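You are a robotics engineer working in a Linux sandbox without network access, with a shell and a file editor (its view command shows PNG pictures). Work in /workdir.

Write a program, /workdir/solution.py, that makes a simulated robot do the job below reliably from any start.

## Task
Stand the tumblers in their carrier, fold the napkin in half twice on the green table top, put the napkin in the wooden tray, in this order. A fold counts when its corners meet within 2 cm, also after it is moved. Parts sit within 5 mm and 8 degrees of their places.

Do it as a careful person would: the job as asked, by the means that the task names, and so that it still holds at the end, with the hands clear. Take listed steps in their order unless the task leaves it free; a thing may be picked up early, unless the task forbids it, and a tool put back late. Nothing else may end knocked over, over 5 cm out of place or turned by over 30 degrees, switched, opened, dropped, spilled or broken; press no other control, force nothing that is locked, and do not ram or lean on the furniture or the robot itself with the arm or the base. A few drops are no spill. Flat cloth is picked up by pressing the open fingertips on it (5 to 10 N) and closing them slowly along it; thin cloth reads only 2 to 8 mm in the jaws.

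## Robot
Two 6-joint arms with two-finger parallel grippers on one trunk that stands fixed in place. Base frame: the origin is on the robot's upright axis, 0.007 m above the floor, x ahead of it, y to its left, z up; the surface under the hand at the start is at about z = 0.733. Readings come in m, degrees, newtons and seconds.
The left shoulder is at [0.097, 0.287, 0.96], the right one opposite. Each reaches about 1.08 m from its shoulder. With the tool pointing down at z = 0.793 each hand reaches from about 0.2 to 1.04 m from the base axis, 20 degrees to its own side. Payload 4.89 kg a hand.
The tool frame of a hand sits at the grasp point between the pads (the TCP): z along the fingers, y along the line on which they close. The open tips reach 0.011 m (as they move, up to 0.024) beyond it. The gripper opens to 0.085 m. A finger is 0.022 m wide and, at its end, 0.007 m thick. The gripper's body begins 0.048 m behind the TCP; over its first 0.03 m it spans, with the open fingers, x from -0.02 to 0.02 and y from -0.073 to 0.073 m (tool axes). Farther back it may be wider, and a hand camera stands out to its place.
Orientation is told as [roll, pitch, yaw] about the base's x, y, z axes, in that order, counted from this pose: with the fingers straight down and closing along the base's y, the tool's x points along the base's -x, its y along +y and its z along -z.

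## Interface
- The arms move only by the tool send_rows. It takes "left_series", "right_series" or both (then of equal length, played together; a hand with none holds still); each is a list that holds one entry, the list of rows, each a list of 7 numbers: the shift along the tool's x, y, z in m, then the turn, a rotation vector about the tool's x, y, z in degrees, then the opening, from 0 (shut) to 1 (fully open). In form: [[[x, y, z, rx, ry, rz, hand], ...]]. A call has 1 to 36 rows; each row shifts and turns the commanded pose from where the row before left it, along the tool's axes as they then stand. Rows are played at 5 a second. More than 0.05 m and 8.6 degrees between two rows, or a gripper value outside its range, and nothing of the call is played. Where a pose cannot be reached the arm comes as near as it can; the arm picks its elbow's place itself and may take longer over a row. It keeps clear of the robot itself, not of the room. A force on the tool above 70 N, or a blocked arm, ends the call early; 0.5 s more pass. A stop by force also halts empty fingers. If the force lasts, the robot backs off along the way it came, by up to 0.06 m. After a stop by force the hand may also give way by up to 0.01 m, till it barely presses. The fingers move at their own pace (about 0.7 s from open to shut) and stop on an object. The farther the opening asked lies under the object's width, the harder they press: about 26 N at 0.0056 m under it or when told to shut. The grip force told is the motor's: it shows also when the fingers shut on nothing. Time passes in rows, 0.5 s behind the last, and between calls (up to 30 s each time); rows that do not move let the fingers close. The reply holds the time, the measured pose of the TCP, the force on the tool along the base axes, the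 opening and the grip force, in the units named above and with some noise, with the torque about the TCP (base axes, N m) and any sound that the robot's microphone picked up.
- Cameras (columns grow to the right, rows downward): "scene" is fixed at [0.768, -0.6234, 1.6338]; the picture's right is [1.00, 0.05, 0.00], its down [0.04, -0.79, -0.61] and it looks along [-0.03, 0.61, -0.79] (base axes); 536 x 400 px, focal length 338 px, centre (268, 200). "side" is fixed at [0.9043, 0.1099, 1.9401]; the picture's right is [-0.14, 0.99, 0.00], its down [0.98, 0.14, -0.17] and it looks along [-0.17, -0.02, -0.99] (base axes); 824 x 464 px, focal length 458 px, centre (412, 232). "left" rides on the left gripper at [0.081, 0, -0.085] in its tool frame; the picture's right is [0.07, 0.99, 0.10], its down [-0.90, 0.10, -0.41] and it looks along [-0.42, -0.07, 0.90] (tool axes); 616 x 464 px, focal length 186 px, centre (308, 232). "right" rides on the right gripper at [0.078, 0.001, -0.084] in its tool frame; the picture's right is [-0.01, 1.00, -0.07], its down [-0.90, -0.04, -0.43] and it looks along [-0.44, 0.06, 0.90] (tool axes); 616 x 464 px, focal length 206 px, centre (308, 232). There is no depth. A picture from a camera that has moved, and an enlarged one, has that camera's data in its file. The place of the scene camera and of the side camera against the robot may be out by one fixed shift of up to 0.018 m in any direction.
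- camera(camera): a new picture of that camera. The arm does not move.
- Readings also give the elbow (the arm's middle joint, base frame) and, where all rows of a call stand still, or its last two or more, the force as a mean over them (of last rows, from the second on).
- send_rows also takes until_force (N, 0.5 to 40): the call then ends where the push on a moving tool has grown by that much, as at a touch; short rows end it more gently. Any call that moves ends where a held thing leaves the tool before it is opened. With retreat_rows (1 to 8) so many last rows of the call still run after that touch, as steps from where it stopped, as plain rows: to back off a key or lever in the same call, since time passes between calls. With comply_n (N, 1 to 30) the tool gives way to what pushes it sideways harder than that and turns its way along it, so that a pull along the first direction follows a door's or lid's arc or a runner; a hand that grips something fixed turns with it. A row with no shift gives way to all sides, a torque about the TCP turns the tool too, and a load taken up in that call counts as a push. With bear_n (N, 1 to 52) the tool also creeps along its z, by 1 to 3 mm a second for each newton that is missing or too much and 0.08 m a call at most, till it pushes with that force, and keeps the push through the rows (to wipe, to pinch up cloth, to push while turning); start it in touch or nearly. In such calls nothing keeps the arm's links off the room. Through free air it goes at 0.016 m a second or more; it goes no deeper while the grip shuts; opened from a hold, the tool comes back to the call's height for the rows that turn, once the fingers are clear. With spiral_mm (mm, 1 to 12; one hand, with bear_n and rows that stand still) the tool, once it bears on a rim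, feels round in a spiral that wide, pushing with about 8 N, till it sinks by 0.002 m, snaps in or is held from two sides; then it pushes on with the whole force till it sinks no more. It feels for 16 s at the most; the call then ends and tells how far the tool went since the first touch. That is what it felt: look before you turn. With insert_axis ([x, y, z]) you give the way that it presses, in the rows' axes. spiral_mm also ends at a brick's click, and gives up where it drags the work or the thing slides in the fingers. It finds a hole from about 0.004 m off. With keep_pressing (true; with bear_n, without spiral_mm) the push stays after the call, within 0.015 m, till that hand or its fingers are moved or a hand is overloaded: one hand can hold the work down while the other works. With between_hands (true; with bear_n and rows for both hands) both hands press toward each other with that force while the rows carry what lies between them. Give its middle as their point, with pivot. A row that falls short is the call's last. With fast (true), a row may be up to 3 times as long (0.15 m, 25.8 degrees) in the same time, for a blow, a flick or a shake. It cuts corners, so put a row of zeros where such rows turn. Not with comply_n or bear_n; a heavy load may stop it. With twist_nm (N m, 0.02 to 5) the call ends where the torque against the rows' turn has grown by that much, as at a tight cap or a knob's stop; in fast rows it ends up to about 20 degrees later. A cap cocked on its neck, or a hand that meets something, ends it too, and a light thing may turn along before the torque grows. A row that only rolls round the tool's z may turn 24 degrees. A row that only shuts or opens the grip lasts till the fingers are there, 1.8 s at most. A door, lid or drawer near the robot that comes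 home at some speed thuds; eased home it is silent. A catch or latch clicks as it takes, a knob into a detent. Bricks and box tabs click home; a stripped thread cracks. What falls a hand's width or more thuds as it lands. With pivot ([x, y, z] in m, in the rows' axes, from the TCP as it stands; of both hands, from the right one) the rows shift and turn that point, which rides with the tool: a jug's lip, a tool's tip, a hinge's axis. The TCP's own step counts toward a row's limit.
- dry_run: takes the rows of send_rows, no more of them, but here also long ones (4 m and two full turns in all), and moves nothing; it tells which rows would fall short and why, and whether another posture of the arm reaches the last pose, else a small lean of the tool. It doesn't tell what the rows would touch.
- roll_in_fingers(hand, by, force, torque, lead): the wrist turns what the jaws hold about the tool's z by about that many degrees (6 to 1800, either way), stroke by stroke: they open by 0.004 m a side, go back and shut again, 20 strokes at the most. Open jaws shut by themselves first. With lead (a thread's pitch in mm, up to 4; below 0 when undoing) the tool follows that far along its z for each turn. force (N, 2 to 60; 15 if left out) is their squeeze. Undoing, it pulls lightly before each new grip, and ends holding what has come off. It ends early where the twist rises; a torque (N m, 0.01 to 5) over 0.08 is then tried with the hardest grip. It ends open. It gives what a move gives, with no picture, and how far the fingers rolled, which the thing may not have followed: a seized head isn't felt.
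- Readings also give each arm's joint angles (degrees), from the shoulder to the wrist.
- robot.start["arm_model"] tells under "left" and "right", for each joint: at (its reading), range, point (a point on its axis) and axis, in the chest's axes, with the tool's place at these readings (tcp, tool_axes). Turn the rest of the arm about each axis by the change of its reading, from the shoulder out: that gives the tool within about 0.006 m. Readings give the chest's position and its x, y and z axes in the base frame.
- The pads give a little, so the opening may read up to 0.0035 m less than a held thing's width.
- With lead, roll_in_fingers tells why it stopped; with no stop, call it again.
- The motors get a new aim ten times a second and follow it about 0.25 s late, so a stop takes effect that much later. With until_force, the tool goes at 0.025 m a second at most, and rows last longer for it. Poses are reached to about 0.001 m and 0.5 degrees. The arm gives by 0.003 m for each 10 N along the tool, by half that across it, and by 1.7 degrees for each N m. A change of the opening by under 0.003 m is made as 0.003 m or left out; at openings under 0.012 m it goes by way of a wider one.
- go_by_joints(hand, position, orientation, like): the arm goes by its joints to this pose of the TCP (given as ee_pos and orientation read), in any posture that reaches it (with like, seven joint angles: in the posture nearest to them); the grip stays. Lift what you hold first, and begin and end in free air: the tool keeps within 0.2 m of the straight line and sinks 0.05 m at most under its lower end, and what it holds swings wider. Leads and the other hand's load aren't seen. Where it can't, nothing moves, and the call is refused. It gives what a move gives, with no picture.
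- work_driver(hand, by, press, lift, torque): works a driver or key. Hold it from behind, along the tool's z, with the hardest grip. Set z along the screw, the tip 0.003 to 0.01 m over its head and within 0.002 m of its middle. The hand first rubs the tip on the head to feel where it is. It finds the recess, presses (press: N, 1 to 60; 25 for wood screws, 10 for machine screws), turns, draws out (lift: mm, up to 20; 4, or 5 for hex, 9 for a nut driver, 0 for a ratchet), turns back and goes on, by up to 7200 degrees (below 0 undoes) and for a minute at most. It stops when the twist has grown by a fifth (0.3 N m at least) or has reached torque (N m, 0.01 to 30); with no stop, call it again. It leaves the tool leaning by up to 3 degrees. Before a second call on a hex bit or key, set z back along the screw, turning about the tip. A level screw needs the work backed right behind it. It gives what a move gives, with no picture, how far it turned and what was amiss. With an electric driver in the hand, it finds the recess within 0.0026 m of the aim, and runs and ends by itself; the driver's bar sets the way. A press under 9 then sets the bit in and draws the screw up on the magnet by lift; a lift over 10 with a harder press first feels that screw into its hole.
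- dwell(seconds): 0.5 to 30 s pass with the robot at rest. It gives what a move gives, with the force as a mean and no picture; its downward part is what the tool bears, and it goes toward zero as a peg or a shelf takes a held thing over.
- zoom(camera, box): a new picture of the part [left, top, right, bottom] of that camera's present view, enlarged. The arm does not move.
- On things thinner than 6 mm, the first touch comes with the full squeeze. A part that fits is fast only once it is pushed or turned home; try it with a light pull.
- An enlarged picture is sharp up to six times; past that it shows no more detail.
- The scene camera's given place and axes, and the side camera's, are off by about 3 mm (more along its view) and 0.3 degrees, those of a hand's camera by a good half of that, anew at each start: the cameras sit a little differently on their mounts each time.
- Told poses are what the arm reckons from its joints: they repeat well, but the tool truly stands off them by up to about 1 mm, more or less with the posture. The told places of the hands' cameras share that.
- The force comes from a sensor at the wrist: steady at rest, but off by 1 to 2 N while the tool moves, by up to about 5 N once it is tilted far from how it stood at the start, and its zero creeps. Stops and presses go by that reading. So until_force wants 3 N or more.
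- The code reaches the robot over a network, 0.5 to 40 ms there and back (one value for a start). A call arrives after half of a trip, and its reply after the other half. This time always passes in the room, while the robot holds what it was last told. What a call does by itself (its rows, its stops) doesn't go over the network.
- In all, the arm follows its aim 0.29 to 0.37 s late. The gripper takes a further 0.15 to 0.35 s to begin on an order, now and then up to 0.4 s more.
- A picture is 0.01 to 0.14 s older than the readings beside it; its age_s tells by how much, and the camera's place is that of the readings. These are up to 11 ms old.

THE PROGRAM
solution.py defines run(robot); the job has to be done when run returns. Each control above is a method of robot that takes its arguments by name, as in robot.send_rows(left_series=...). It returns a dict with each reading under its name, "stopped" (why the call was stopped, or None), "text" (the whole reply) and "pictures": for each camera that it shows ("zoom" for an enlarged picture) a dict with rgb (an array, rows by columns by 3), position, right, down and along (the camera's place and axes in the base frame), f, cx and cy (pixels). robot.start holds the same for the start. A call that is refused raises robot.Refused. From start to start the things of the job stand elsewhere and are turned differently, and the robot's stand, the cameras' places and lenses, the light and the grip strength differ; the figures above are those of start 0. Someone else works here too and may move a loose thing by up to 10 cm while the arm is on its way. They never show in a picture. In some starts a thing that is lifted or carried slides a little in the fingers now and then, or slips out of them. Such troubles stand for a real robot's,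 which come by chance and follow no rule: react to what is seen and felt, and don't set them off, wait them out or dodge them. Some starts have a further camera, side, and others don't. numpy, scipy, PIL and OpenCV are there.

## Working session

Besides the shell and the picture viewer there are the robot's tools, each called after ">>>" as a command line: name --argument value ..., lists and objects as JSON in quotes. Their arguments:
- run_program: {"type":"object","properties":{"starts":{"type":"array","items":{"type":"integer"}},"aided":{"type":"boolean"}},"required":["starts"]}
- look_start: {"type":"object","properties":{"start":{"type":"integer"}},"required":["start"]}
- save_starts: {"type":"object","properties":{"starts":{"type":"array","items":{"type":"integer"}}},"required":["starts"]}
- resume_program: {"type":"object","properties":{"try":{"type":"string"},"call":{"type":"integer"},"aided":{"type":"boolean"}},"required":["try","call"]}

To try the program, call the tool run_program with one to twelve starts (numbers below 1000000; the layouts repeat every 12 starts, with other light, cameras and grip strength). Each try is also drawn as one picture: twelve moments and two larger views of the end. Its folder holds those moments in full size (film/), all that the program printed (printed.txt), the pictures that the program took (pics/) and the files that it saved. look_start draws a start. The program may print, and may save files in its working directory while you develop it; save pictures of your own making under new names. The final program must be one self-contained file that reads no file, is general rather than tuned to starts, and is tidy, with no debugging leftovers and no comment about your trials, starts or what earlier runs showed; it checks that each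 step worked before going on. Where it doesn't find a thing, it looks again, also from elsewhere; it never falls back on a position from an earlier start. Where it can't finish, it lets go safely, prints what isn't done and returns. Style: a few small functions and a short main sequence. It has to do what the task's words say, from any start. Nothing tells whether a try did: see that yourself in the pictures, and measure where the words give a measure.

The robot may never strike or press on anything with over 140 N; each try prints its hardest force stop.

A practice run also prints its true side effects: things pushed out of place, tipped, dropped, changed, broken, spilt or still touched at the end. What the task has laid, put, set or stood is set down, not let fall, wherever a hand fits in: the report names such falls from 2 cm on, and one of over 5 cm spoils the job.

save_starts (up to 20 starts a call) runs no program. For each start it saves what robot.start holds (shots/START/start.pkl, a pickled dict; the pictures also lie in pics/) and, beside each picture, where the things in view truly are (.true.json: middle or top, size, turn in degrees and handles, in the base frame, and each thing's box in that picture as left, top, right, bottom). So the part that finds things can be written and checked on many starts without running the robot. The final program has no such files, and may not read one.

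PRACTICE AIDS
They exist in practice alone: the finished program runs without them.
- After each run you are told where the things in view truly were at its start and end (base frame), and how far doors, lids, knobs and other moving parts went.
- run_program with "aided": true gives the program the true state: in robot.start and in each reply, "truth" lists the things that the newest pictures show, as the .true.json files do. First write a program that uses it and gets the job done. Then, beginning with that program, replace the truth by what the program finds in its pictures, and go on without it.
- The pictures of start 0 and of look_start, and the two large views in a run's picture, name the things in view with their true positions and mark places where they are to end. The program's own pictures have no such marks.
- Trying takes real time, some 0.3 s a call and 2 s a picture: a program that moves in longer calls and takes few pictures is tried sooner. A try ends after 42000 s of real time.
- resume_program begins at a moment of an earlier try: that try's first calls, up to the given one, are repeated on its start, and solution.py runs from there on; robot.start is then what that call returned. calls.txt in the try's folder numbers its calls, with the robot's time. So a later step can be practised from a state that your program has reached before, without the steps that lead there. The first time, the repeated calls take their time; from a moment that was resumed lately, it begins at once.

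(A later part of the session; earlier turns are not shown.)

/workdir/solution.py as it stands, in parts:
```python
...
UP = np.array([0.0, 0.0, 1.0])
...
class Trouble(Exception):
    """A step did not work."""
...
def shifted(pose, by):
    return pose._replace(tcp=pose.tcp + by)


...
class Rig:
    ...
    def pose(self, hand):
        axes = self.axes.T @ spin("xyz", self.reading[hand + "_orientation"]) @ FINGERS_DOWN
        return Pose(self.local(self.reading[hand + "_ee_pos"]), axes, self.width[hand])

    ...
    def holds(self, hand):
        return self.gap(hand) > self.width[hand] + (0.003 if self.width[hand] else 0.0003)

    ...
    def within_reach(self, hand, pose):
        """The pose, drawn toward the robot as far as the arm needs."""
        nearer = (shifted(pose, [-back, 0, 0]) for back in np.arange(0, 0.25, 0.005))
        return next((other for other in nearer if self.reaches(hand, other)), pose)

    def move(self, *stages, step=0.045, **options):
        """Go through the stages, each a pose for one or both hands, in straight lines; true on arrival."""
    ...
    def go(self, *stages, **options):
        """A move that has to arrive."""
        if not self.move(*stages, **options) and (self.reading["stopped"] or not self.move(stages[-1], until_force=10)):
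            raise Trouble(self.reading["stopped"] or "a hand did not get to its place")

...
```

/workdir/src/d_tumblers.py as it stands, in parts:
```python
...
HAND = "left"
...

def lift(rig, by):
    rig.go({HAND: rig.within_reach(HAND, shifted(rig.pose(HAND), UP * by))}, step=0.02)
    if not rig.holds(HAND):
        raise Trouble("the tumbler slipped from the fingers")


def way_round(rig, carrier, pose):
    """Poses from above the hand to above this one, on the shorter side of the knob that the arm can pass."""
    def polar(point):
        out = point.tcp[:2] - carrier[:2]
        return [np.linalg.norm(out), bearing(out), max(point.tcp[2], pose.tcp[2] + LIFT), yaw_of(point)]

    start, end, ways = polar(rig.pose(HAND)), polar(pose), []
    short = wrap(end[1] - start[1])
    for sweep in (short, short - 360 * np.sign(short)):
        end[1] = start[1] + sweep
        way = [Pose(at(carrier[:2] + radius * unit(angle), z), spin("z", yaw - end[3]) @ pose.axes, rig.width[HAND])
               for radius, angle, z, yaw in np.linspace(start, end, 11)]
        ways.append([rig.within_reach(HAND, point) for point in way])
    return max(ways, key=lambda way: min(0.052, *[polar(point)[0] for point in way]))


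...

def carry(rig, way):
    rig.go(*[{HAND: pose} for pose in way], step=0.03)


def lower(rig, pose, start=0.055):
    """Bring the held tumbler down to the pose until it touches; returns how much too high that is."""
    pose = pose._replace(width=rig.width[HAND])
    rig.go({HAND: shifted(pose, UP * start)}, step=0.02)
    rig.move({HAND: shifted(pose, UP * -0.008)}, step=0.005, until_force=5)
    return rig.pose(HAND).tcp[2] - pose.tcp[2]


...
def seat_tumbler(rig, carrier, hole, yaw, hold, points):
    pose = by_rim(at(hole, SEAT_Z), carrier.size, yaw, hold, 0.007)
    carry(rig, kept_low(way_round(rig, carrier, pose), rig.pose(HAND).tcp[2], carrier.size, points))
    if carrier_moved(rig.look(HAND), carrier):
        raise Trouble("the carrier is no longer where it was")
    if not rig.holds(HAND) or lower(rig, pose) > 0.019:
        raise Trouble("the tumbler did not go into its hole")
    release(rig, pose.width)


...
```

>>> run_program --starts '[198,210,218,223,224,226,230,234]' --aided true

```text
start 198: the program ran to its end; ended at 187 s after 113 calls; force stops 0; side effects: none; picture: runs/024_start198/film.png
truly, at the start (base frame, m): tumbler carrier middle [0.96, 0.389, 0.8], turned -152.0 degrees; steel tea tumbler middle [0.759, 0.203, 0.775], turned -69.0 degrees; steel tea tumbler middle [0.623, 0.185, 0.775], turned -136.0 degrees; steel tea tumbler middle [0.599, 0.406, 0.775], turned 142.0 degrees; steel tea tumbler middle [0.609, 0.304, 0.775], turned -80.0 degrees; steel tea tumbler middle [0.741, 0.301, 0.775], turned -28.0 degrees; steel tea tumbler middle [0.707, 0.477, 0.775], turned -39.0 degrees; napkin middle [0.836, -0.034, 0.737], its own corners [[0.642, 0.124, 0.737], [0.674, -0.226, 0.737], [1.03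, -0.194, 0.737], [0.997, 0.157, 0.737]], 99% lying open; green table top top [0.935, -0.022, 0.736], turned -87.0 degrees; tea tray top [0.842, -0.39, 0.741], turned -90.0 degrees
truly, at the end (base frame, m): tumbler carrier middle [0.96, 0.389, 0.8], turned -152.0 degrees; steel tea tumbler middle [0.964, 0.461, 0.779], turned -112.0 degrees; steel tea tumbler middle [0.899, 0.357, 0.779], turned -112.0 degrees; steel tea tumbler middle [0.901, 0.427, 0.779], turned 142.0 degrees; steel tea tumbler middle [0.959, 0.318, 0.779], turned -48.0 degrees; steel tea tumbler middle [1.021, 0.353, 0.779], turned 92.0 degrees; steel tea tumbler middle [1.024, 0.423, 0.779], turned -47.0 degrees; napkin middle [0.836, -0.034, 0.737], its own corners [[0.642, 0.124, 0.737], [0.674, -0.226, 0.737], [1.03, -0.194, 0.737], [0.997, 0.157, 0.737]], 99% lying open; green table top top [0.935, -0.022, 0.736], turned -87.0 degrees; tea tray top [0.842, -0.39, 0.741], turned -90.0 degrees; wooden tray middle [0.842, -0.39, 0.747], turned -90.0 degrees

start 210: the program ran to its end; ended at 181 s after 113 calls; force stops 0; side effects: none; picture: runs/024_start210/film.png
truly, at the start (base frame, m): tumbler carrier middle [0.96, 0.389, 0.8], turned -152.0 degrees; steel tea tumbler middle [0.759, 0.203, 0.775], turned -69.0 degrees; steel tea tumbler middle [0.623, 0.185, 0.775], turned -136.0 degrees; steel tea tumbler middle [0.599, 0.406, 0.775], turned 142.0 degrees; steel tea tumbler middle [0.609, 0.304, 0.775], turned -80.0 degrees; steel tea tumbler middle [0.741, 0.301, 0.775], turned -28.0 degrees; steel tea tumbler middle [0.707, 0.477, 0.775], turned -39.0 degrees; napkin middle [0.836, -0.034, 0.737], its own corners [[0.642, 0.124, 0.737], [0.674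, -0.226, 0.737], [1.03, -0.194, 0.737], [0.997, 0.157, 0.737]], 99% lying open; green table top top [0.935, -0.022, 0.736], turned -87.0 degrees; tea tray top [0.842, -0.39, 0.741], turned -90.0 degrees
truly, at the end (base frame, m): tumbler carrier middle [0.961, 0.39, 0.8], turned -153.0 degrees; steel tea tumbler middle [0.964, 0.463, 0.779], turned -112.0 degrees; steel tea tumbler middle [0.899, 0.357, 0.779], turned 177.0 degrees; steel tea tumbler middle [0.9, 0.429, 0.779], turned 142.0 degrees; steel tea tumbler middle [0.958, 0.32, 0.779], turned -50.0 degrees; steel tea tumbler middle [1.021, 0.352, 0.779], turned 92.0 degrees; steel tea tumbler middle [1.025, 0.424, 0.779], turned -51.0 degrees; napkin middle [0.836, -0.034, 0.737], its own corners [[0.642, 0.124, 0.737], [0.674, -0.226, 0.737], [1.03, -0.194, 0.737], [0.997, 0.157, 0.737]], 99% lying open; green table top top [0.935, -0.022, 0.736], turned -87.0 degrees; tea tray top [0.842, -0.39, 0.741], turned -90.0 degrees; wooden tray middle [0.842, -0.39, 0.747], turned -90.0 degrees

start 218: the program ran to its end; ended at 178 s after 113 calls; force stops 0; side effects: none; picture: runs/024_start218/film.png
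truly, at the start (base frame, m): tumbler carrier middle [0.897, 0.402, 0.806], turned 96.0 degrees; steel tea tumbler middle [0.632, 0.297, 0.782], turned 51.0 degrees; steel tea tumbler middle [0.633, 0.41, 0.782], turned -87.0 degrees; steel tea tumbler middle [0.596, 0.617, 0.782], turned -85.0 degrees; steel tea tumbler middle [0.712, 0.308, 0.782], turned 178.0 degrees; steel tea tumbler middle [0.717, 0.458, 0.782], turned -83.0 degrees; steel tea tumbler middle [0.707, 0.575, 0.782], turned 101.0 degrees; napkin middle [0.817, 0.068, 0.747], its own corners [[0.622, 0.226, 0.747], [0.655, -0.125, 0.747], [1.011, -0.091, 0.747], [0.978, 0.26, 0.747]], 100% lying open; green table top top [0.944, 0.088, 0.746], turned -85.0 degrees; tea tray top [0.897, -0.291, 0.751], turned -57.0 degrees
truly, at the end (base frame, m): tumbler carrier middle [0.897, 0.402, 0.806], turned 96.0 degrees; steel tea tumbler middle [0.902, 0.338, 0.786], turned 94.0 degrees; steel tea tumbler middle [0.842, 0.363, 0.786], turned -86.0 degrees; steel tea tumbler middle [0.836, 0.431, 0.786], turned 0.0 degrees; steel tea tumbler middle [0.956, 0.376, 0.786], turned -73.0 degrees; steel tea tumbler middle [0.949, 0.441, 0.786], turned 169.0 degrees; steel tea tumbler middle [0.889, 0.469, 0.786], turned 59.0 degrees; napkin middle [0.817, 0.068, 0.747], its own corners [[0.622, 0.226, 0.747], [0.655, -0.125, 0.747], [1.011, -0.091, 0.747], [0.978, 0.26, 0.747]], 100% lying open; green table top top [0.944, 0.088, 0.746], turned -85.0 degrees; tea tray top [0.897, -0.291, 0.751], turned -57.0 degrees

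start 223: the program ran to its end; ended at 182 s after 113 calls; force stops 0; side effects: none; picture: runs/024_start223/film.png
truly, at the start (base frame, m): tumbler carrier middle [0.942, 0.331, 0.792], turned 148.0 degrees; steel tea tumbler middle [0.672, 0.128, 0.768], turned -131.0 degrees; steel tea tumbler middle [0.719, 0.492, 0.768], turned 36.0 degrees; steel tea tumbler middle [0.669, 0.22, 0.768], turned -150.0 degrees; steel tea tumbler middle [0.791, 0.148, 0.768], turned -135.0 degrees; steel tea tumbler middle [0.737, 0.361, 0.768], turned 99.0 degrees; steel tea tumbler middle [0.926, 0.158, 0.768], turned 81.0 degrees; napkin middle [0.855, -0.132, 0.732], its own corners [[0.686, 0.052, 0.732], [0.668, -0.299, 0.732], [1.025, -0.317, 0.732], [1.042, 0.036, 0.732]], 99% lying open; green table top top [0.953, -0.121, 0.731], turned -93.0 degrees; tea tray top [0.878, -0.514, 0.736], turned -53.0 degrees
truly, at the end (base frame, m): tumbler carrier middle [0.943, 0.331, 0.792], turned 148.0 degrees; steel tea tumbler middle [0.884, 0.368, 0.772], turned -47.0 degrees; steel tea tumbler middle [0.945, 0.4, 0.772], turned 0.0 degrees; steel tea tumbler middle [0.882, 0.3, 0.772], turned -132.0 degrees; steel tea tumbler middle [0.94, 0.263, 0.772], turned -98.0 degrees; steel tea tumbler middle [1.003, 0.363, 0.772], turned 87.0 degrees; steel tea tumbler middle [0.999, 0.294, 0.772], turned 121.0 degrees; napkin middle [0.855, -0.132, 0.732], its own corners [[0.686, 0.052, 0.732], [0.668, -0.299, 0.732], [1.025, -0.317, 0.732], [1.042, 0.036, 0.732]], 99% lying open; green table top top [0.953, -0.121, 0.731], turned -93.0 degrees; tea tray top [0.878, -0.514, 0.736], turned -53.0 degrees

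start 224: the program ran to its end; ended at 171 s after 113 calls; force stops 0; side effects: none; picture: runs/024_start224/film.png
truly, at the start (base frame, m): tumbler carrier middle [0.942, 0.376, 0.793], turned 86.0 degrees; steel tea tumbler middle [0.692, 0.306, 0.77], turned -13.0 degrees; steel tea tumbler middle [0.774, 0.495, 0.77], turned -135.0 degrees; steel tea tumbler middle [0.652, 0.426, 0.77], turned 81.0 degrees; steel tea tumbler middle [0.77, 0.232, 0.77], turned -125.0 degrees; steel tea tumbler middle [0.777, 0.334, 0.77], turned 173.0 degrees; steel tea tumbler middle [0.783, 0.413, 0.77], turned -83.0 degrees; napkin middle [0.883, 0.004, 0.737], its own corners [[0.692, 0.165, 0.737], [0.718, -0.186, 0.737], [1.075, -0.159, 0.737], [1.047, 0.193, 0.737]], 100% lying open; green table top top [1.003, 0.013, 0.736], turned -86.0 degrees; tea tray top [0.904, -0.365, 0.741], turned -116.0 degrees
truly, at the end (base frame, m): tumbler carrier middle [0.939, 0.377, 0.793], turned 86.0 degrees; steel tea tumbler middle [0.886, 0.413, 0.774], turned -13.0 degrees; steel tea tumbler middle [0.943, 0.438, 0.774], turned 171.0 degrees; steel tea tumbler middle [0.881, 0.349, 0.774], turned 38.0 degrees; steel tea tumbler middle [0.933, 0.315, 0.774], turned -89.0 degrees; steel tea tumbler middle [0.989, 0.343, 0.774], turned -72.0 degrees; steel tea tumbler middle [0.995, 0.405, 0.774], turned -125.0 degrees; napkin middle [0.883, 0.004, 0.737], its own corners [[0.692, 0.165, 0.737], [0.718, -0.186, 0.737], [1.075, -0.159, 0.737], [1.047, 0.193, 0.737]], 100% lying open; green table top top [1.003, 0.013, 0.736], turned -86.0 degrees; tea tray top [0.904, -0.365, 0.741], turned -116.0 degrees

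start 226: the program ran to its end; ended at 251 s after 157 calls; force stops 0; side effects: none; picture: runs/024_start226/film.png
truly, at the start (base frame, m): tumbler carrier middle [0.922, 0.419, 0.803], turned 23.0 degrees; steel tea tumbler middle [0.868, 0.616, 0.78], turned -176.0 degrees; steel tea tumbler middle [0.675, 0.301, 0.78], turned 136.0 degrees; steel tea tumbler middle [0.681, 0.52, 0.78], turned -131.0 degrees; steel tea tumbler middle [0.764, 0.302, 0.78], turned -71.0 degrees; steel tea tumbler middle [0.758, 0.436, 0.78], turned -102.0 degrees; steel tea tumbler middle [0.692, 0.375, 0.78], turned 75.0 degrees; napkin middle [0.874, 0.071, 0.747], its own corners [[0.686, 0.236, 0.746], [0.706, -0.116, 0.746], [1.063, -0.095, 0.746], [1.042, 0.257, 0.746]], 99% lying open; green table top top [0.971, 0.083, 0.746], turned -89.0 degrees; tea tray top [0.877, -0.323, 0.751], turned -117.0 degrees; wooden tray middle [0.877, -0.323, 0.757], turned -117.0 degrees
truly, at the end (base frame, m): tumbler carrier middle [0.924, 0.421, 0.803], turned 23.0 degrees; steel tea tumbler middle [0.983, 0.447, 0.784], turned 174.0 degrees; steel tea tumbler middle [0.867, 0.396, 0.784], turned 88.0 degrees; steel tea tumbler middle [0.874, 0.46, 0.784], turned -128.0 degrees; steel tea tumbler middle [0.934, 0.485, 0.784], turned -120.0 degrees; steel tea tumbler middle [0.975, 0.385, 0.784], turned 11.0 degrees; steel tea tumbler middle [0.916, 0.36, 0.784], turned 82.0 degrees; napkin middle [0.874, 0.071, 0.747], its own corners [[0.686, 0.236, 0.746], [0.706, -0.116, 0.746], [1.063, -0.095, 0.746], [1.042, 0.257, 0.746]], 99% lying open; green table top top [0.971, 0.083, 0.746], turned -89.0 degrees; tea tray top [0.877, -0.323, 0.751],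 turned -117.0 degrees
Looking again, because stopped in row 6 (left hand): the held thing left the tool; the commanded pose is now the measured one.
Looking again, because the tumbler slipped from the fingers.

start 230: the program ran to its end; ended at 283 s after 171 calls; force stops 0; side effects: none; picture: runs/024_start230/film.png
truly, at the start (base frame, m): tumbler carrier middle [0.897, 0.402, 0.806], turned 96.0 degrees; steel tea tumbler middle [0.632, 0.297, 0.782], turned 51.0 degrees; steel tea tumbler middle [0.633, 0.41, 0.782], turned -87.0 degrees; steel tea tumbler middle [0.596, 0.617, 0.782], turned -85.0 degrees; steel tea tumbler middle [0.712, 0.308, 0.782], turned 178.0 degrees; steel tea tumbler middle [0.717, 0.458, 0.782], turned -83.0 degrees; steel tea tumbler middle [0.707, 0.575, 0.782], turned 101.0 degrees; napkin middle [0.817, 0.068, 0.747], its own corners [[0.622, 0.226, 0.747], [0.655, -0.125, 0.747], [1.011, -0.091, 0.747], [0.978, 0.26, 0.747]], 100% lying open; green table top top [0.944, 0.088, 0.746], turned -85.0 degrees; tea tray top [0.897, -0.291, 0.751], turned -57.0 degrees
truly, at the end (base frame, m): tumbler carrier middle [0.897, 0.402, 0.806], turned 96.0 degrees; steel tea tumbler middle [0.904, 0.336, 0.786], turned 97.0 degrees; steel tea tumbler middle [0.836, 0.429, 0.786], turned -83.0 degrees; steel tea tumbler middle [0.843, 0.364, 0.786], turned -80.0 degrees; steel tea tumbler middle [0.951, 0.442, 0.786], turned 70.0 degrees; steel tea tumbler middle [0.958, 0.375, 0.786], turned 32.0 degrees; steel tea tumbler middle [0.891, 0.468, 0.786], turned 57.0 degrees; napkin middle [0.817, 0.068, 0.747], its own corners [[0.623, 0.226, 0.747], [0.656, -0.125, 0.747], [1.011, -0.091, 0.747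], [0.977, 0.26, 0.747]], 100% lying open; green table top top [0.944, 0.088, 0.746], turned -85.0 degrees; tea tray top [0.897, -0.291, 0.751], turned -57.0 degrees
Looking again, because the tumbler is no longer where it was.
Looking again, because stopped in row 10 (left hand): the held thing left the tool; the commanded pose is now the measured one.
Looking again, because stopped in row 1 (left hand): the force on the tool changed by as much as was asked; the commanded pose now lies on the row's line, as far along as the tool got.

start 234: the program ran to its end; ended at 198 s after 120 calls; force stops 0; side effects: none; picture: runs/024_start234/film.png
truly, at the start (base frame, m): tumbler carrier middle [0.96, 0.389, 0.8], turned -152.0 degrees; steel tea tumbler middle [0.759, 0.203, 0.775], turned -69.0 degrees; steel tea tumbler middle [0.623, 0.185, 0.775], turned -136.0 degrees; steel tea tumbler middle [0.599, 0.406, 0.775], turned 142.0 degrees; steel tea tumbler middle [0.609, 0.304, 0.775], turned -80.0 degrees; steel tea tumbler middle [0.741, 0.301, 0.775], turned -28.0 degrees; steel tea tumbler middle [0.707, 0.477, 0.775], turned -39.0 degrees; napkin middle [0.836, -0.034, 0.737], its own corners [[0.642, 0.124, 0.737], [0.674, -0.226, 0.737], [1.03, -0.194, 0.737], [0.997, 0.157, 0.737]], 99% lying open; green table top top [0.935, -0.022, 0.736], turned -87.0 degrees; tea tray top [0.842, -0.39, 0.741], turned -90.0 degrees
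truly, at the end (base frame, m): tumbler carrier middle [0.961, 0.389, 0.8], turned -152.0 degrees; steel tea tumbler middle [0.965, 0.461, 0.779], turned -116.0 degrees; steel tea tumbler middle [0.898, 0.357, 0.779], turned 134.0 degrees; steel tea tumbler middle [0.902, 0.429, 0.779], turned 142.0 degrees; steel tea tumbler middle [0.959, 0.32, 0.779], turned -49.0 degrees; steel tea tumbler middle [1.021, 0.352, 0.779], turned 91.0 degrees; steel tea tumbler middle [1.026, 0.423, 0.779], turned -57.0 degrees; napkin middle [0.836, -0.034, 0.737], its own corners [[0.642, 0.124, 0.737], [0.674, -0.226, 0.737], [1.03, -0.194, 0.737], [0.997, 0.157, 0.737]], 99% lying open; green table top top [0.935, -0.022, 0.736], turned -87.0 degrees; tea tray top [0.842, -0.39, 0.741], turned -90.0 degrees; wooden tray middle [0.842, -0.39, 0.747], turned -90.0 degrees
Looking again, because the tumbler is no longer where it was.
```

```bash
cd /workdir; grep -n "TROUBLE" -B7 -A12 runs/024_start226/log.txt | sed 's/  */ /g' | cut -c1-190 | head -80
```

```text
97-#97 t152.4 r2.0 stand_tumbler/pick_tumbler/travel l [0.07 0.3005 0.1196] F[0.1, 0.4, 0.5] w0.0732 
98-#98 LOOK left persist stand_tumbler pick_tumbler 
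99-#99 t153.4 r0.6 persist/stand_tumbler/pick_tumbler l [0.0654 0.2993 0.1007] F[0.6, 0.1, 0.1] w0.0732 
100-#100 t155.7 r1.3 persist/stand_tumbler/pick_tumbler {'until_force': 6} l [0.0648 0.2997 0.0605] F[0.4, -0.1, -0.3] w0.0732 
101-#101 t157.3 r1.5 pick_tumbler/shut_on/grip l [0.0648 0.2996 0.0606] F[0.5, 0.0, 0.2] w0.0523 
102-#102 t158.4 r1.1 stand_tumbler/pick_tumbler/lift l [0.0644 0.2997 0.0927] F[0.0, 0.2, -0.8] w0.0523 
103-#103 t160.0 r1.5 stand_tumbler/seat_tumbler/carry l [0.1681 0.3493 0.0924] F[0.3, 0.1, -0.5] w0.0372 STOP stopped in row 6 (left hand): the held thing left the tool; the commanded pose i
104:NOTE TROUBLE stopped in row 6 (left hand): the held thing left the tool; the commanded pose is now the measured one
105-#104 t161.1 r0.6 free_hands/park/rise l [0.1681 0.3496 0.1801] F[0.1, 0.6, -1.1] w0.0372 r [-0.1181 -0.4202 0.2499] F[-0.1, 0.2, 0.3] w0.0847 
106-#105 t163.2 r1.2 persist/free_hands/park l [-0.1075 0.4204 0.2504] F[0.3, -0.4, -0.1] w0.0847 r [-0.1179 -0.4196 0.25 ] F[-0.1, -0.1, 0.6] w0.0847 
107-#106 t165.9 r1.6 stand_tumbler/seek/travel l [0.1857 0.3637 0.5044] F[-0.5, -0.1, -0.4] w0.0847 
108-#107 LOOK left persist stand_tumbler seek 
109-#108 LOOK left persist stand_tumbler seek 
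110-#109 t169.0 r1.7 see_tumbler/seek/travel l [0.2796 0.3035 0.2065] F[0.0, 0.3, 0.3] w0.0847 
111-#110 LOOK left right_tumbler see_tumbler seek 
112-#111 LOOK left right_tumbler see_tumbler seek 
113-#112 t171.0 r1.2 stand_tumbler/right_tumbler/travel l [0.1793 0.3108 0.1145] F[0.1, 0.2, 0.4] w0.0749 
114-#113 t174.9 r2.4 persist/stand_tumbler/right_tumbler {'until_force': 5} l [0.1785 0.3098 0.0348] F[-0.2, 0.4, 0.1] w0.0749 
115-#114 t177.2 r2.2 right_tumbler/shut_on/grip l [0.1785 0.3098 0.0349] F[0.0, 0.2, 1.4] w0.0492 
116-#115 t179.1 r2.1 stand_tumbler/right_tumbler/lift l [0.1787 0.3101 0.1396] F[0.3, 0.0, -0.9] w0.0492 
--
130-#129 LOOK left persist stand_tumbler seek 
131-#130 t210.1 r2.3 stand_tumbler/pick_tumbler/travel l [0.1145 0.6289 0.1187] F[0.0, 0.4, 0.2] w0.0739 
132-#131 LOOK left persist stand_tumbler pick_tumbler 
133-#132 t211.1 r0.6 persist/stand_tumbler/pick_tumbler l [0.1094 0.6274 0.0996] F[0.3, 0.4, 0.3] w0.0739 
134-#133 t213.3 r1.3 persist/stand_tumbler/pick_tumbler {'until_force': 6} l [0.1095 0.6273 0.0612] F[0.7, 0.5, 0.4] w0.0739 
135-#134 t215.0 r1.5 pick_tumbler/shut_on/grip l [0.1095 0.6274 0.0614] F[1.1, 0.5, 0.9] w0.0523 
136-#135 t216.3 r1.3 stand_tumbler/pick_tumbler/lift l [0.1097 0.6271 0.0933] F[0.1, -0.2, -0.1] w0.0372 STOP stopped in row 2 (left hand): the held thing left the tool; the commanded pose i
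137:NOTE TROUBLE the tumbler slipped from the fingers
138-#136 t217.4 r0.7 free_hands/park/rise l [0.1093 0.627 0.1804] F[0.0, 0.2, -0.5] w0.0372 r [-0.118 -0.4195 0.2504] F[-0.3, 0.2, -0.6] w0.0847 
139-#137 t219.5 r1.2 persist/free_hands/park l [-0.1073 0.421 0.2499] F[-0.7, 0.6, 0.0] w0.0852 r [-0.118 -0.4192 0.2492] F[0.0, 0.3, 0.0] w0.0847 
140-#138 t222.3 r1.6 stand_tumbler/seek/travel l [0.1854 0.3653 0.5036] F[0.2, 0.0, -0.1] w0.0852 
141-#139 LOOK left persist stand_tumbler seek 
142-#140 LOOK left persist stand_tumbler seek 
143-#141 t226.3 r2.6 stand_tumbler/pick_tumbler/travel l [0.1135 0.6115 0.119 ] F[-0.1, -0.1, 0.2] w0.0732 
144-#142 LOOK left persist stand_tumbler pick_tumbler 
145-#143 t227.3 r0.7 persist/stand_tumbler/pick_tumbler l [0.1121 0.612 0.1014] F[0.0, 0.2, 0.2] w0.0732 
146-#144 t229.6 r1.5 persist/stand_tumbler/pick_tumbler {'until_force': 6} l [0.1109 0.6111 0.0608] F[-0.1, 0.0, 0.2] w0.0732 
147-#145 t231.1 r1.3 pick_tumbler/shut_on/grip l [0.111 0.6113 0.061 ] F[0.3, 0.3, 0.6] w0.0521 
148-#146 t232.1 r1.2 stand_tumbler/pick_tumbler/lift l [0.1108 0.6109 0.0923] F[-0.2, 0.0, -1.0] w0.0521 
149-#147 t236.4 r4.8 stand_tumbler/seat_tumbler/carry l [0.259 0.3931 0.1706] F[-0.6, 0.0, -0.4] w0.0511 
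```

```bash
cd /workdir && grep -n "TROUBLE" -B7 -A10 runs/024_start230/log.txt | sed 's/  */ /g' | cut -c1-190 | head -80
```

```text
62-#62 t98.7 r1.3 seat_tumbler/release/grip l [0.3417 0.3069 0.0658] F[0.1, -0.3, 0.1] w0.0634 
63-#63 t100.3 r1.3 stand_tumbler/seat_tumbler/release l [0.3412 0.3073 0.1555] F[0.2, -0.1, -0.4] w0.0634 
64-#64 t103.1 r1.6 stand_tumbler/seek/travel l [0.2197 0.3651 0.4999] F[-0.7, -0.1, -0.1] w0.0851 
65-#65 LOOK left persist stand_tumbler seek 
66-#66 LOOK left persist stand_tumbler seek 
67-#67 t107.2 r2.6 stand_tumbler/pick_tumbler/travel l [0.167 0.5625 0.1213] F[0.0, -0.2, 0.1] w0.0759 
68-#68 LOOK left persist stand_tumbler pick_tumbler 
69:NOTE TROUBLE the tumbler is no longer where it was
70-#69 t108.4 r0.8 free_hands/park/rise l [0.1668 0.5625 0.1804] F[-0.2, 0.2, -0.6] w0.0759 r [-0.1292 -0.4092 0.2497] F[-0.1, 0.4, 0.4] w0.0851 
71-#70 t110.3 r1.2 persist/free_hands/park l [-0.0532 0.4261 0.249 ] F[-0.1, -0.4, -0.1] w0.0851 r [-0.1295 -0.4094 0.2503] F[-0.4, 0.4, 0.3] w0.0851 
72-#71 t113.0 r1.6 stand_tumbler/seek/travel l [0.221 0.3627 0.5008] F[-0.6, 0.5, -0.5] w0.0851 
73-#72 LOOK left persist stand_tumbler seek 
74-#73 LOOK left persist stand_tumbler seek 
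75-#74 t117.2 r2.3 stand_tumbler/pick_tumbler/travel l [0.2471 0.6081 0.1196] F[0.0, 0.2, 0.5] w0.0759 
76-#75 LOOK left persist stand_tumbler pick_tumbler 
77-#76 t118.1 r0.6 persist/stand_tumbler/pick_tumbler l [0.2448 0.6106 0.1036] F[0.3, -0.1, 0.4] w0.0759 
78-#77 t120.4 r1.4 persist/stand_tumbler/pick_tumbler {'until_force': 6} l [0.2451 0.6113 0.0629] F[-0.2, 0.2, 0.5] w0.0759 
79-#78 t122.0 r1.5 pick_tumbler/shut_on/grip l [0.2451 0.6114 0.063 ] F[-0.1, 0.2, 0.9] w0.0551 
--
90-#89 t140.3 r2.1 stand_tumbler/pick_tumbler/travel l [0.0796 0.4043 0.1214] F[0.3, 0.3, 0.5] w0.0759 
91-#90 LOOK left persist stand_tumbler pick_tumbler 
92-#91 t141.3 r0.6 persist/stand_tumbler/pick_tumbler l [0.0781 0.4046 0.103 ] F[0.3, -0.1, 0.9] w0.0759 
93-#92 t143.5 r1.4 persist/stand_tumbler/pick_tumbler {'until_force': 6} l [0.0776 0.4059 0.0633] F[-0.1, 0.3, 0.1] w0.0759 
94-#93 t145.2 r1.3 pick_tumbler/shut_on/grip l [0.0776 0.4059 0.0633] F[0.2, 0.1, 0.7] w0.0554 
95-#94 t146.2 r1.1 stand_tumbler/pick_tumbler/lift l [0.0773 0.4062 0.095 ] F[-0.3, 0.0, -1.1] w0.0554 
96-#95 t148.8 r2.7 stand_tumbler/seat_tumbler/carry l [0.2166 0.3321 0.1733] F[-0.2, 0.2, 0.2] w0.0399 STOP stopped in row 10 (left hand): the held thing left the tool; the commanded pose is
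97:NOTE TROUBLE stopped in row 10 (left hand): the held thing left the tool; the commanded pose is now the measured one
98-#96 t149.6 r2.2 free_hands/park/rise l [0.2172 0.3318 0.1797] F[0.2, 0.2, -0.3] w0.0399 r [-0.129 -0.4091 0.2504] F[-0.5, 0.5, 0.0] w0.0851 
99-#97 t152.6 r3.5 persist/free_hands/park l [-0.0531 0.4269 0.251 ] F[0.4, -0.1, -0.7] w0.0851 r [-0.1292 -0.4098 0.2496] F[-0.1, 0.5, 0.7] w0.0851 
100-#98 t156.2 r2.0 stand_tumbler/seek/travel l [0.2212 0.3638 0.4989] F[0.0, 0.3, -0.1] w0.0851 
101-#99 LOOK left persist stand_tumbler seek 
102-#100 LOOK left persist stand_tumbler seek 
103-#101 t160.4 r2.4 stand_tumbler/pick_tumbler/travel l [0.063 0.6156 0.1216] F[0.2, 0.0, 0.0] w0.0766 
104-#102 LOOK left persist stand_tumbler pick_tumbler 
105-#103 t161.3 r0.5 persist/stand_tumbler/pick_tumbler l [0.0596 0.6147 0.1036] F[0.1, 0.2, 0.3] w0.0766 
106-#104 t163.6 r1.3 persist/stand_tumbler/pick_tumbler {'until_force': 6} l [0.06 0.6148 0.0634] F[-0.1, -0.2, 0.5] w0.0766 
107-#105 t166.2 r2.1 pick_tumbler/shut_on/grip l [0.0609 0.6147 0.0637] F[-1.1, 0.5, 3.2] w0.0554 
--
124-#122 t195.1 r2.3 stand_tumbler/right_tumbler/lift l [0.1315 0.2188 0.1398] F[0.1, -0.1, -0.9] w0.0521 
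125-#123 t199.9 r5.0 stand_tumbler/right_tumbler/carry l [0.1708 0.6037 0.1416] F[-0.1, 0.1, -0.2] w0.0267 STOP stopped in row 21 (left hand): the held thing left the tool; the commanded pos
126-#124 t201.3 r1.4 stand_tumbler/right_tumbler/lower l [0.1703 0.6038 0.09 ] F[0.2, 0.1, 0.2] w0.0267 
127-#125 t204.6 r2.0 stand_tumbler/right_tumbler/lower {'until_force': 5} l [0.1703 0.6037 0.0282] F[0.1, 0.2, 0.4] w0.0267 
128-#126 t206.2 r1.0 stand_tumbler/right_tumbler/grip l [0.1702 0.6037 0.0282] F[0.2, 0.6, 0.5] w0.0775 
129-#127 t208.3 r1.4 persist/stand_tumbler/right_tumbler l [0.1804 0.6037 0.036 ] F[0.9, 0.4, 11.3] w0.0775 
130-#128 t209.3 r1.0 persist/stand_tumbler/right_tumbler {'until_force': 10} l [0.1814 0.6042 0.0364] F[1.1, -0.8, 6.1] w0.0779 STOP stopped in row 1 (left hand): the force on the tool chang
131:NOTE TROUBLE stopped in row 1 (left hand): the force on the tool changed by as much as was asked; the commanded pose now lies on the row's line, as far along as the tool got
132-#129 t210.8 r1.0 free_hands/park/rise l [0.1746 0.6038 0.1788] F[2.7, -0.9, 1.7] w0.0775 r [-0.1291 -0.4099 0.2496] F[0.2, 0.5, 0.2] w0.0851 
133-#130 t213.0 r1.6 persist/free_hands/park l [-0.0543 0.4277 0.2512] F[0.2, 0.4, 0.0] w0.0851 r [-0.1289 -0.4087 0.2506] F[0.2, 0.1, -0.1] w0.0851 
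134-#131 t215.7 r1.8 stand_tumbler/seek/travel l [0.2229 0.3647 0.4982] F[-0.1, 0.3, -0.7] w0.0851 
135-#132 LOOK left persist stand_tumbler seek 
136-#133 LOOK left persist stand_tumbler seek 
137-#134 t219.1 r1.9 see_tumbler/seek/travel l [0.3489 0.6225 0.2154] F[0.0, -0.1, 0.0] w0.0851 
138-#135 LOOK left right_tumbler see_tumbler seek 
139-#136 LOOK left right_tumbler see_tumbler seek 
140-#137 t220.8 r0.9 stand_tumbler/right_tumbler/travel l [0.2713 0.6112 0.1148] F[0.5, 0.1, 0.4] w0.0772 
141-#138 t224.6 r2.3 persist/stand_tumbler/right_tumbler {'until_force': 5} l [0.2709 0.6123 0.035 ] F[0.6, 0.2, 0.7] w0.0772 
```

```bash
cd /workdir && python3 - <<'E'
from ed import sub, func
f='src/d_tumblers.py'
s=open(f).read()
old_lift=s[s.index('def lift(rig, by):'):s.index('def way_round')]
old_carry=s[s.index('def carry(rig, way):'):s.index('def lower(')]
s=s.replace(old_carry,'')
s=s.replace(old_lift,'''def carry(rig, way, step=0.03):
    rig.go(*[{HAND: pose} for pose in way], step=step)
    if not rig.holds(HAND):
        raise Trouble("the tumbler slipped from the fingers")


def lift(rig, by):
    carry(rig, [rig.within_reach(HAND, shifted(rig.pose(HAND), UP * by))], 0.02)


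''')
s=s.replace('''    rig.go({HAND: shifted(pose, UP * start)}, step=0.02)
    rig.move({HAND: shifted(pose, UP * -0.008)}''','''    carry(rig, [shifted(pose, UP * start)], 0.02)
    rig.move({HAND: shifted(pose, UP * -0.008)}''')
s=s.replace('''    if not rig.holds(HAND) or lower(rig, pose) > 0.019:''','''    if lower(rig, pose) > 0.019:''')
open(f,'w').write(s)
E
diff <(cat src_023/d_tumblers.py) src/d_tumblers.py; ./final.sh; awk 'length>120' solution.py; grep -n "NOTE\|SNAP" solution.py
cat > lint.py <<'E'
import ast, builtins, symtable, sys
s=open('solution.py').read(); t=ast.parse(s)
top=symtable.symtable(s,'s','exec')
defined={x.get_name() for x in top.get_symbols() if x.is_assigned() or x.is_imported() or x.is_namespace()}
used={n.id for n in ast.walk(t) if isinstance(n,ast.Name) and isinstance(n.ctx,ast.Load)}
def walk(tab):
    for x in tab.get_symbols():
        if x.is_global() and x.is_referenced() and x.get_name() not in defined and not hasattr(builtins,x.get_name()): print('undefined',x.get_name(),'in',tab.get_name())
    for c in tab.get_children(): walk(c)
walk(top)
print('unused globals',defined-used-{'run'})
for f in ast.walk(t):
    if isinstance(f,ast.FunctionDef):
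        loads={n.id for n in ast.walk(f) if isinstance(n,ast.Name) and isinstance(n.ctx,ast.Load)}
        stores={n.id for n in ast.walk(f) if isinstance(n,ast.Name) and isinstance(n.ctx,ast.Store)}|{a.arg for a in f.args.args}
        if stores-loads-{'_','self'}: print('unused in',f.name,stores-loads-{'_','self'})
E
python3 lint.py
```

```text
3c3,4
< HAND, LIFT = "left", 0.105
---
> HAND = "left"
> LOW, LIFT = 0.032, 0.105  # how high a tumbler is carried over the bare table, and over other things
68,69c69,70
< def lift(rig):
<     rig.go({HAND: rig.within_reach(HAND, shifted(rig.pose(HAND), UP * LIFT))}, step=0.02)
---
> def carry(rig, way, step=0.03):
>     rig.go(*[{HAND: pose} for pose in way], step=step)
74,82c75,102
< def carry(rig, carrier, pose):
<     """Take the held tumbler round the carrier's knob to above the pose."""
<     centre = np.array(carrier[:2])
<     start, end = ([np.linalg.norm(p.tcp[:2] - centre), bearing(p.tcp[:2] - centre), p.tcp[2], yaw_of(p)]
<                   for p in (rig.pose(HAND), shifted(pose, UP * LIFT)))
<     end[1] = start[1] + wrap(end[1] - start[1])
<     way = [Pose(at(centre + radius * unit(angle), z), spin("z", yaw - end[3]) @ pose.axes, rig.width[HAND])
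<            for radius, angle, z, yaw in np.linspace(start, end, 9)[1:]]
<     rig.go(*[{HAND: rig.within_reach(HAND, point)} for point in way], step=0.03)
---
> def lift(rig, by):
>     carry(rig, [rig.within_reach(HAND, shifted(rig.pose(HAND), UP * by))], 0.02)
> 
> 
> def way_round(rig, carrier, pose):
>     """Poses from above the hand to above this one, on the shorter side of the knob that the arm can pass."""
>     def polar(point):
>         out = point.tcp[:2] - carrier[:2]
>         return [np.linalg.norm(out), bearing(out), max(point.tcp[2], pose.tcp[2] + LIFT), yaw_of(point)]
> 
>     start, end, ways = polar(rig.pose(HAND)), polar(pose), []
>     short = wrap(end[1] - start[1])
>     for sweep in (short, short - 360 * np.sign(short)):
>         end[1] = start[1] + sweep
>         way = [Pose(at(carrier[:2] + radius * unit(angle), z), spin("z", yaw - end[3]) @ pose.axes, rig.width[HAND])
>                for radius, angle, z, yaw in np.linspace(start, end, 11)]
>         ways.append([rig.within_reach(HAND, point) for point in way])
>     return max(ways, key=lambda way: min(0.052, *[polar(point)[0] for point in way]))
> 
> 
> def kept_low(way, z, size, points):
>     """The way, at the height z until hand or tumbler would come near these points."""
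>     def clear(pose):
>         beside = np.linalg.norm(points[:, :2] - pose.tcp[:2], axis=1).min() - RIM_R * size
>         return beside > 0.02 and clearance(pose, points) > 0.01
> 
>     low = list(takewhile(clear, [pose._replace(tcp=at(pose.tcp[:2], z)) for pose in way]))
>     return low[1:] + way[max(len(low) - 1, 0):]
88c108
<     rig.go({HAND: shifted(pose, UP * start)}, step=0.02)
---
>     carry(rig, [shifted(pose, UP * start)], 0.02)
109c129
<     lift(rig)
---
>     lift(rig, LOW)
112c132
< def seat_tumbler(rig, carrier, hole, yaw, hold):
---
> def seat_tumbler(rig, carrier, hole, yaw, hold, points):
114,115c134,135
<     carry(rig, carrier, pose)
<     if not carrier_stays(rig.look(HAND), carrier):
---
>     carry(rig, kept_low(way_round(rig, carrier, pose), rig.pose(HAND).tcp[2], carrier.size, points))
>     if carrier_moved(rig.look(HAND), carrier):
117c137
<     if not rig.holds(HAND) or lower(rig, pose) > 0.019:
---
>     if lower(rig, pose) > 0.019:
124,125c144
<     rig.rise([HAND], pose.tcp[2] + LIFT)
<     carry(rig, tea.carrier, pose)
---
>     carry(rig, way_round(rig, tea.carrier, pose))
163c182
<     lift(rig)
---
>     lift(rig, LIFT)
165c184
<     carry(rig, tea.carrier, pose)
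---
>     carry(rig, way_round(rig, tea.carrier, pose))
188c207
<         seat_tumbler(rig, tea.carrier, hole, hole_yaw, hold)
---
>         seat_tumbler(rig, tea.carrier, hole, hole_yaw, hold, obstacles(tea, tumbler.place))
1017 solution.py
unused globals set()
```

```bash
cd /workdir && cp solution.py solution_025.py && cp -r src src_025; md5sum solution.py
```

```text
0b019da2c977979a0297c4a763757cc3  solution.py
```

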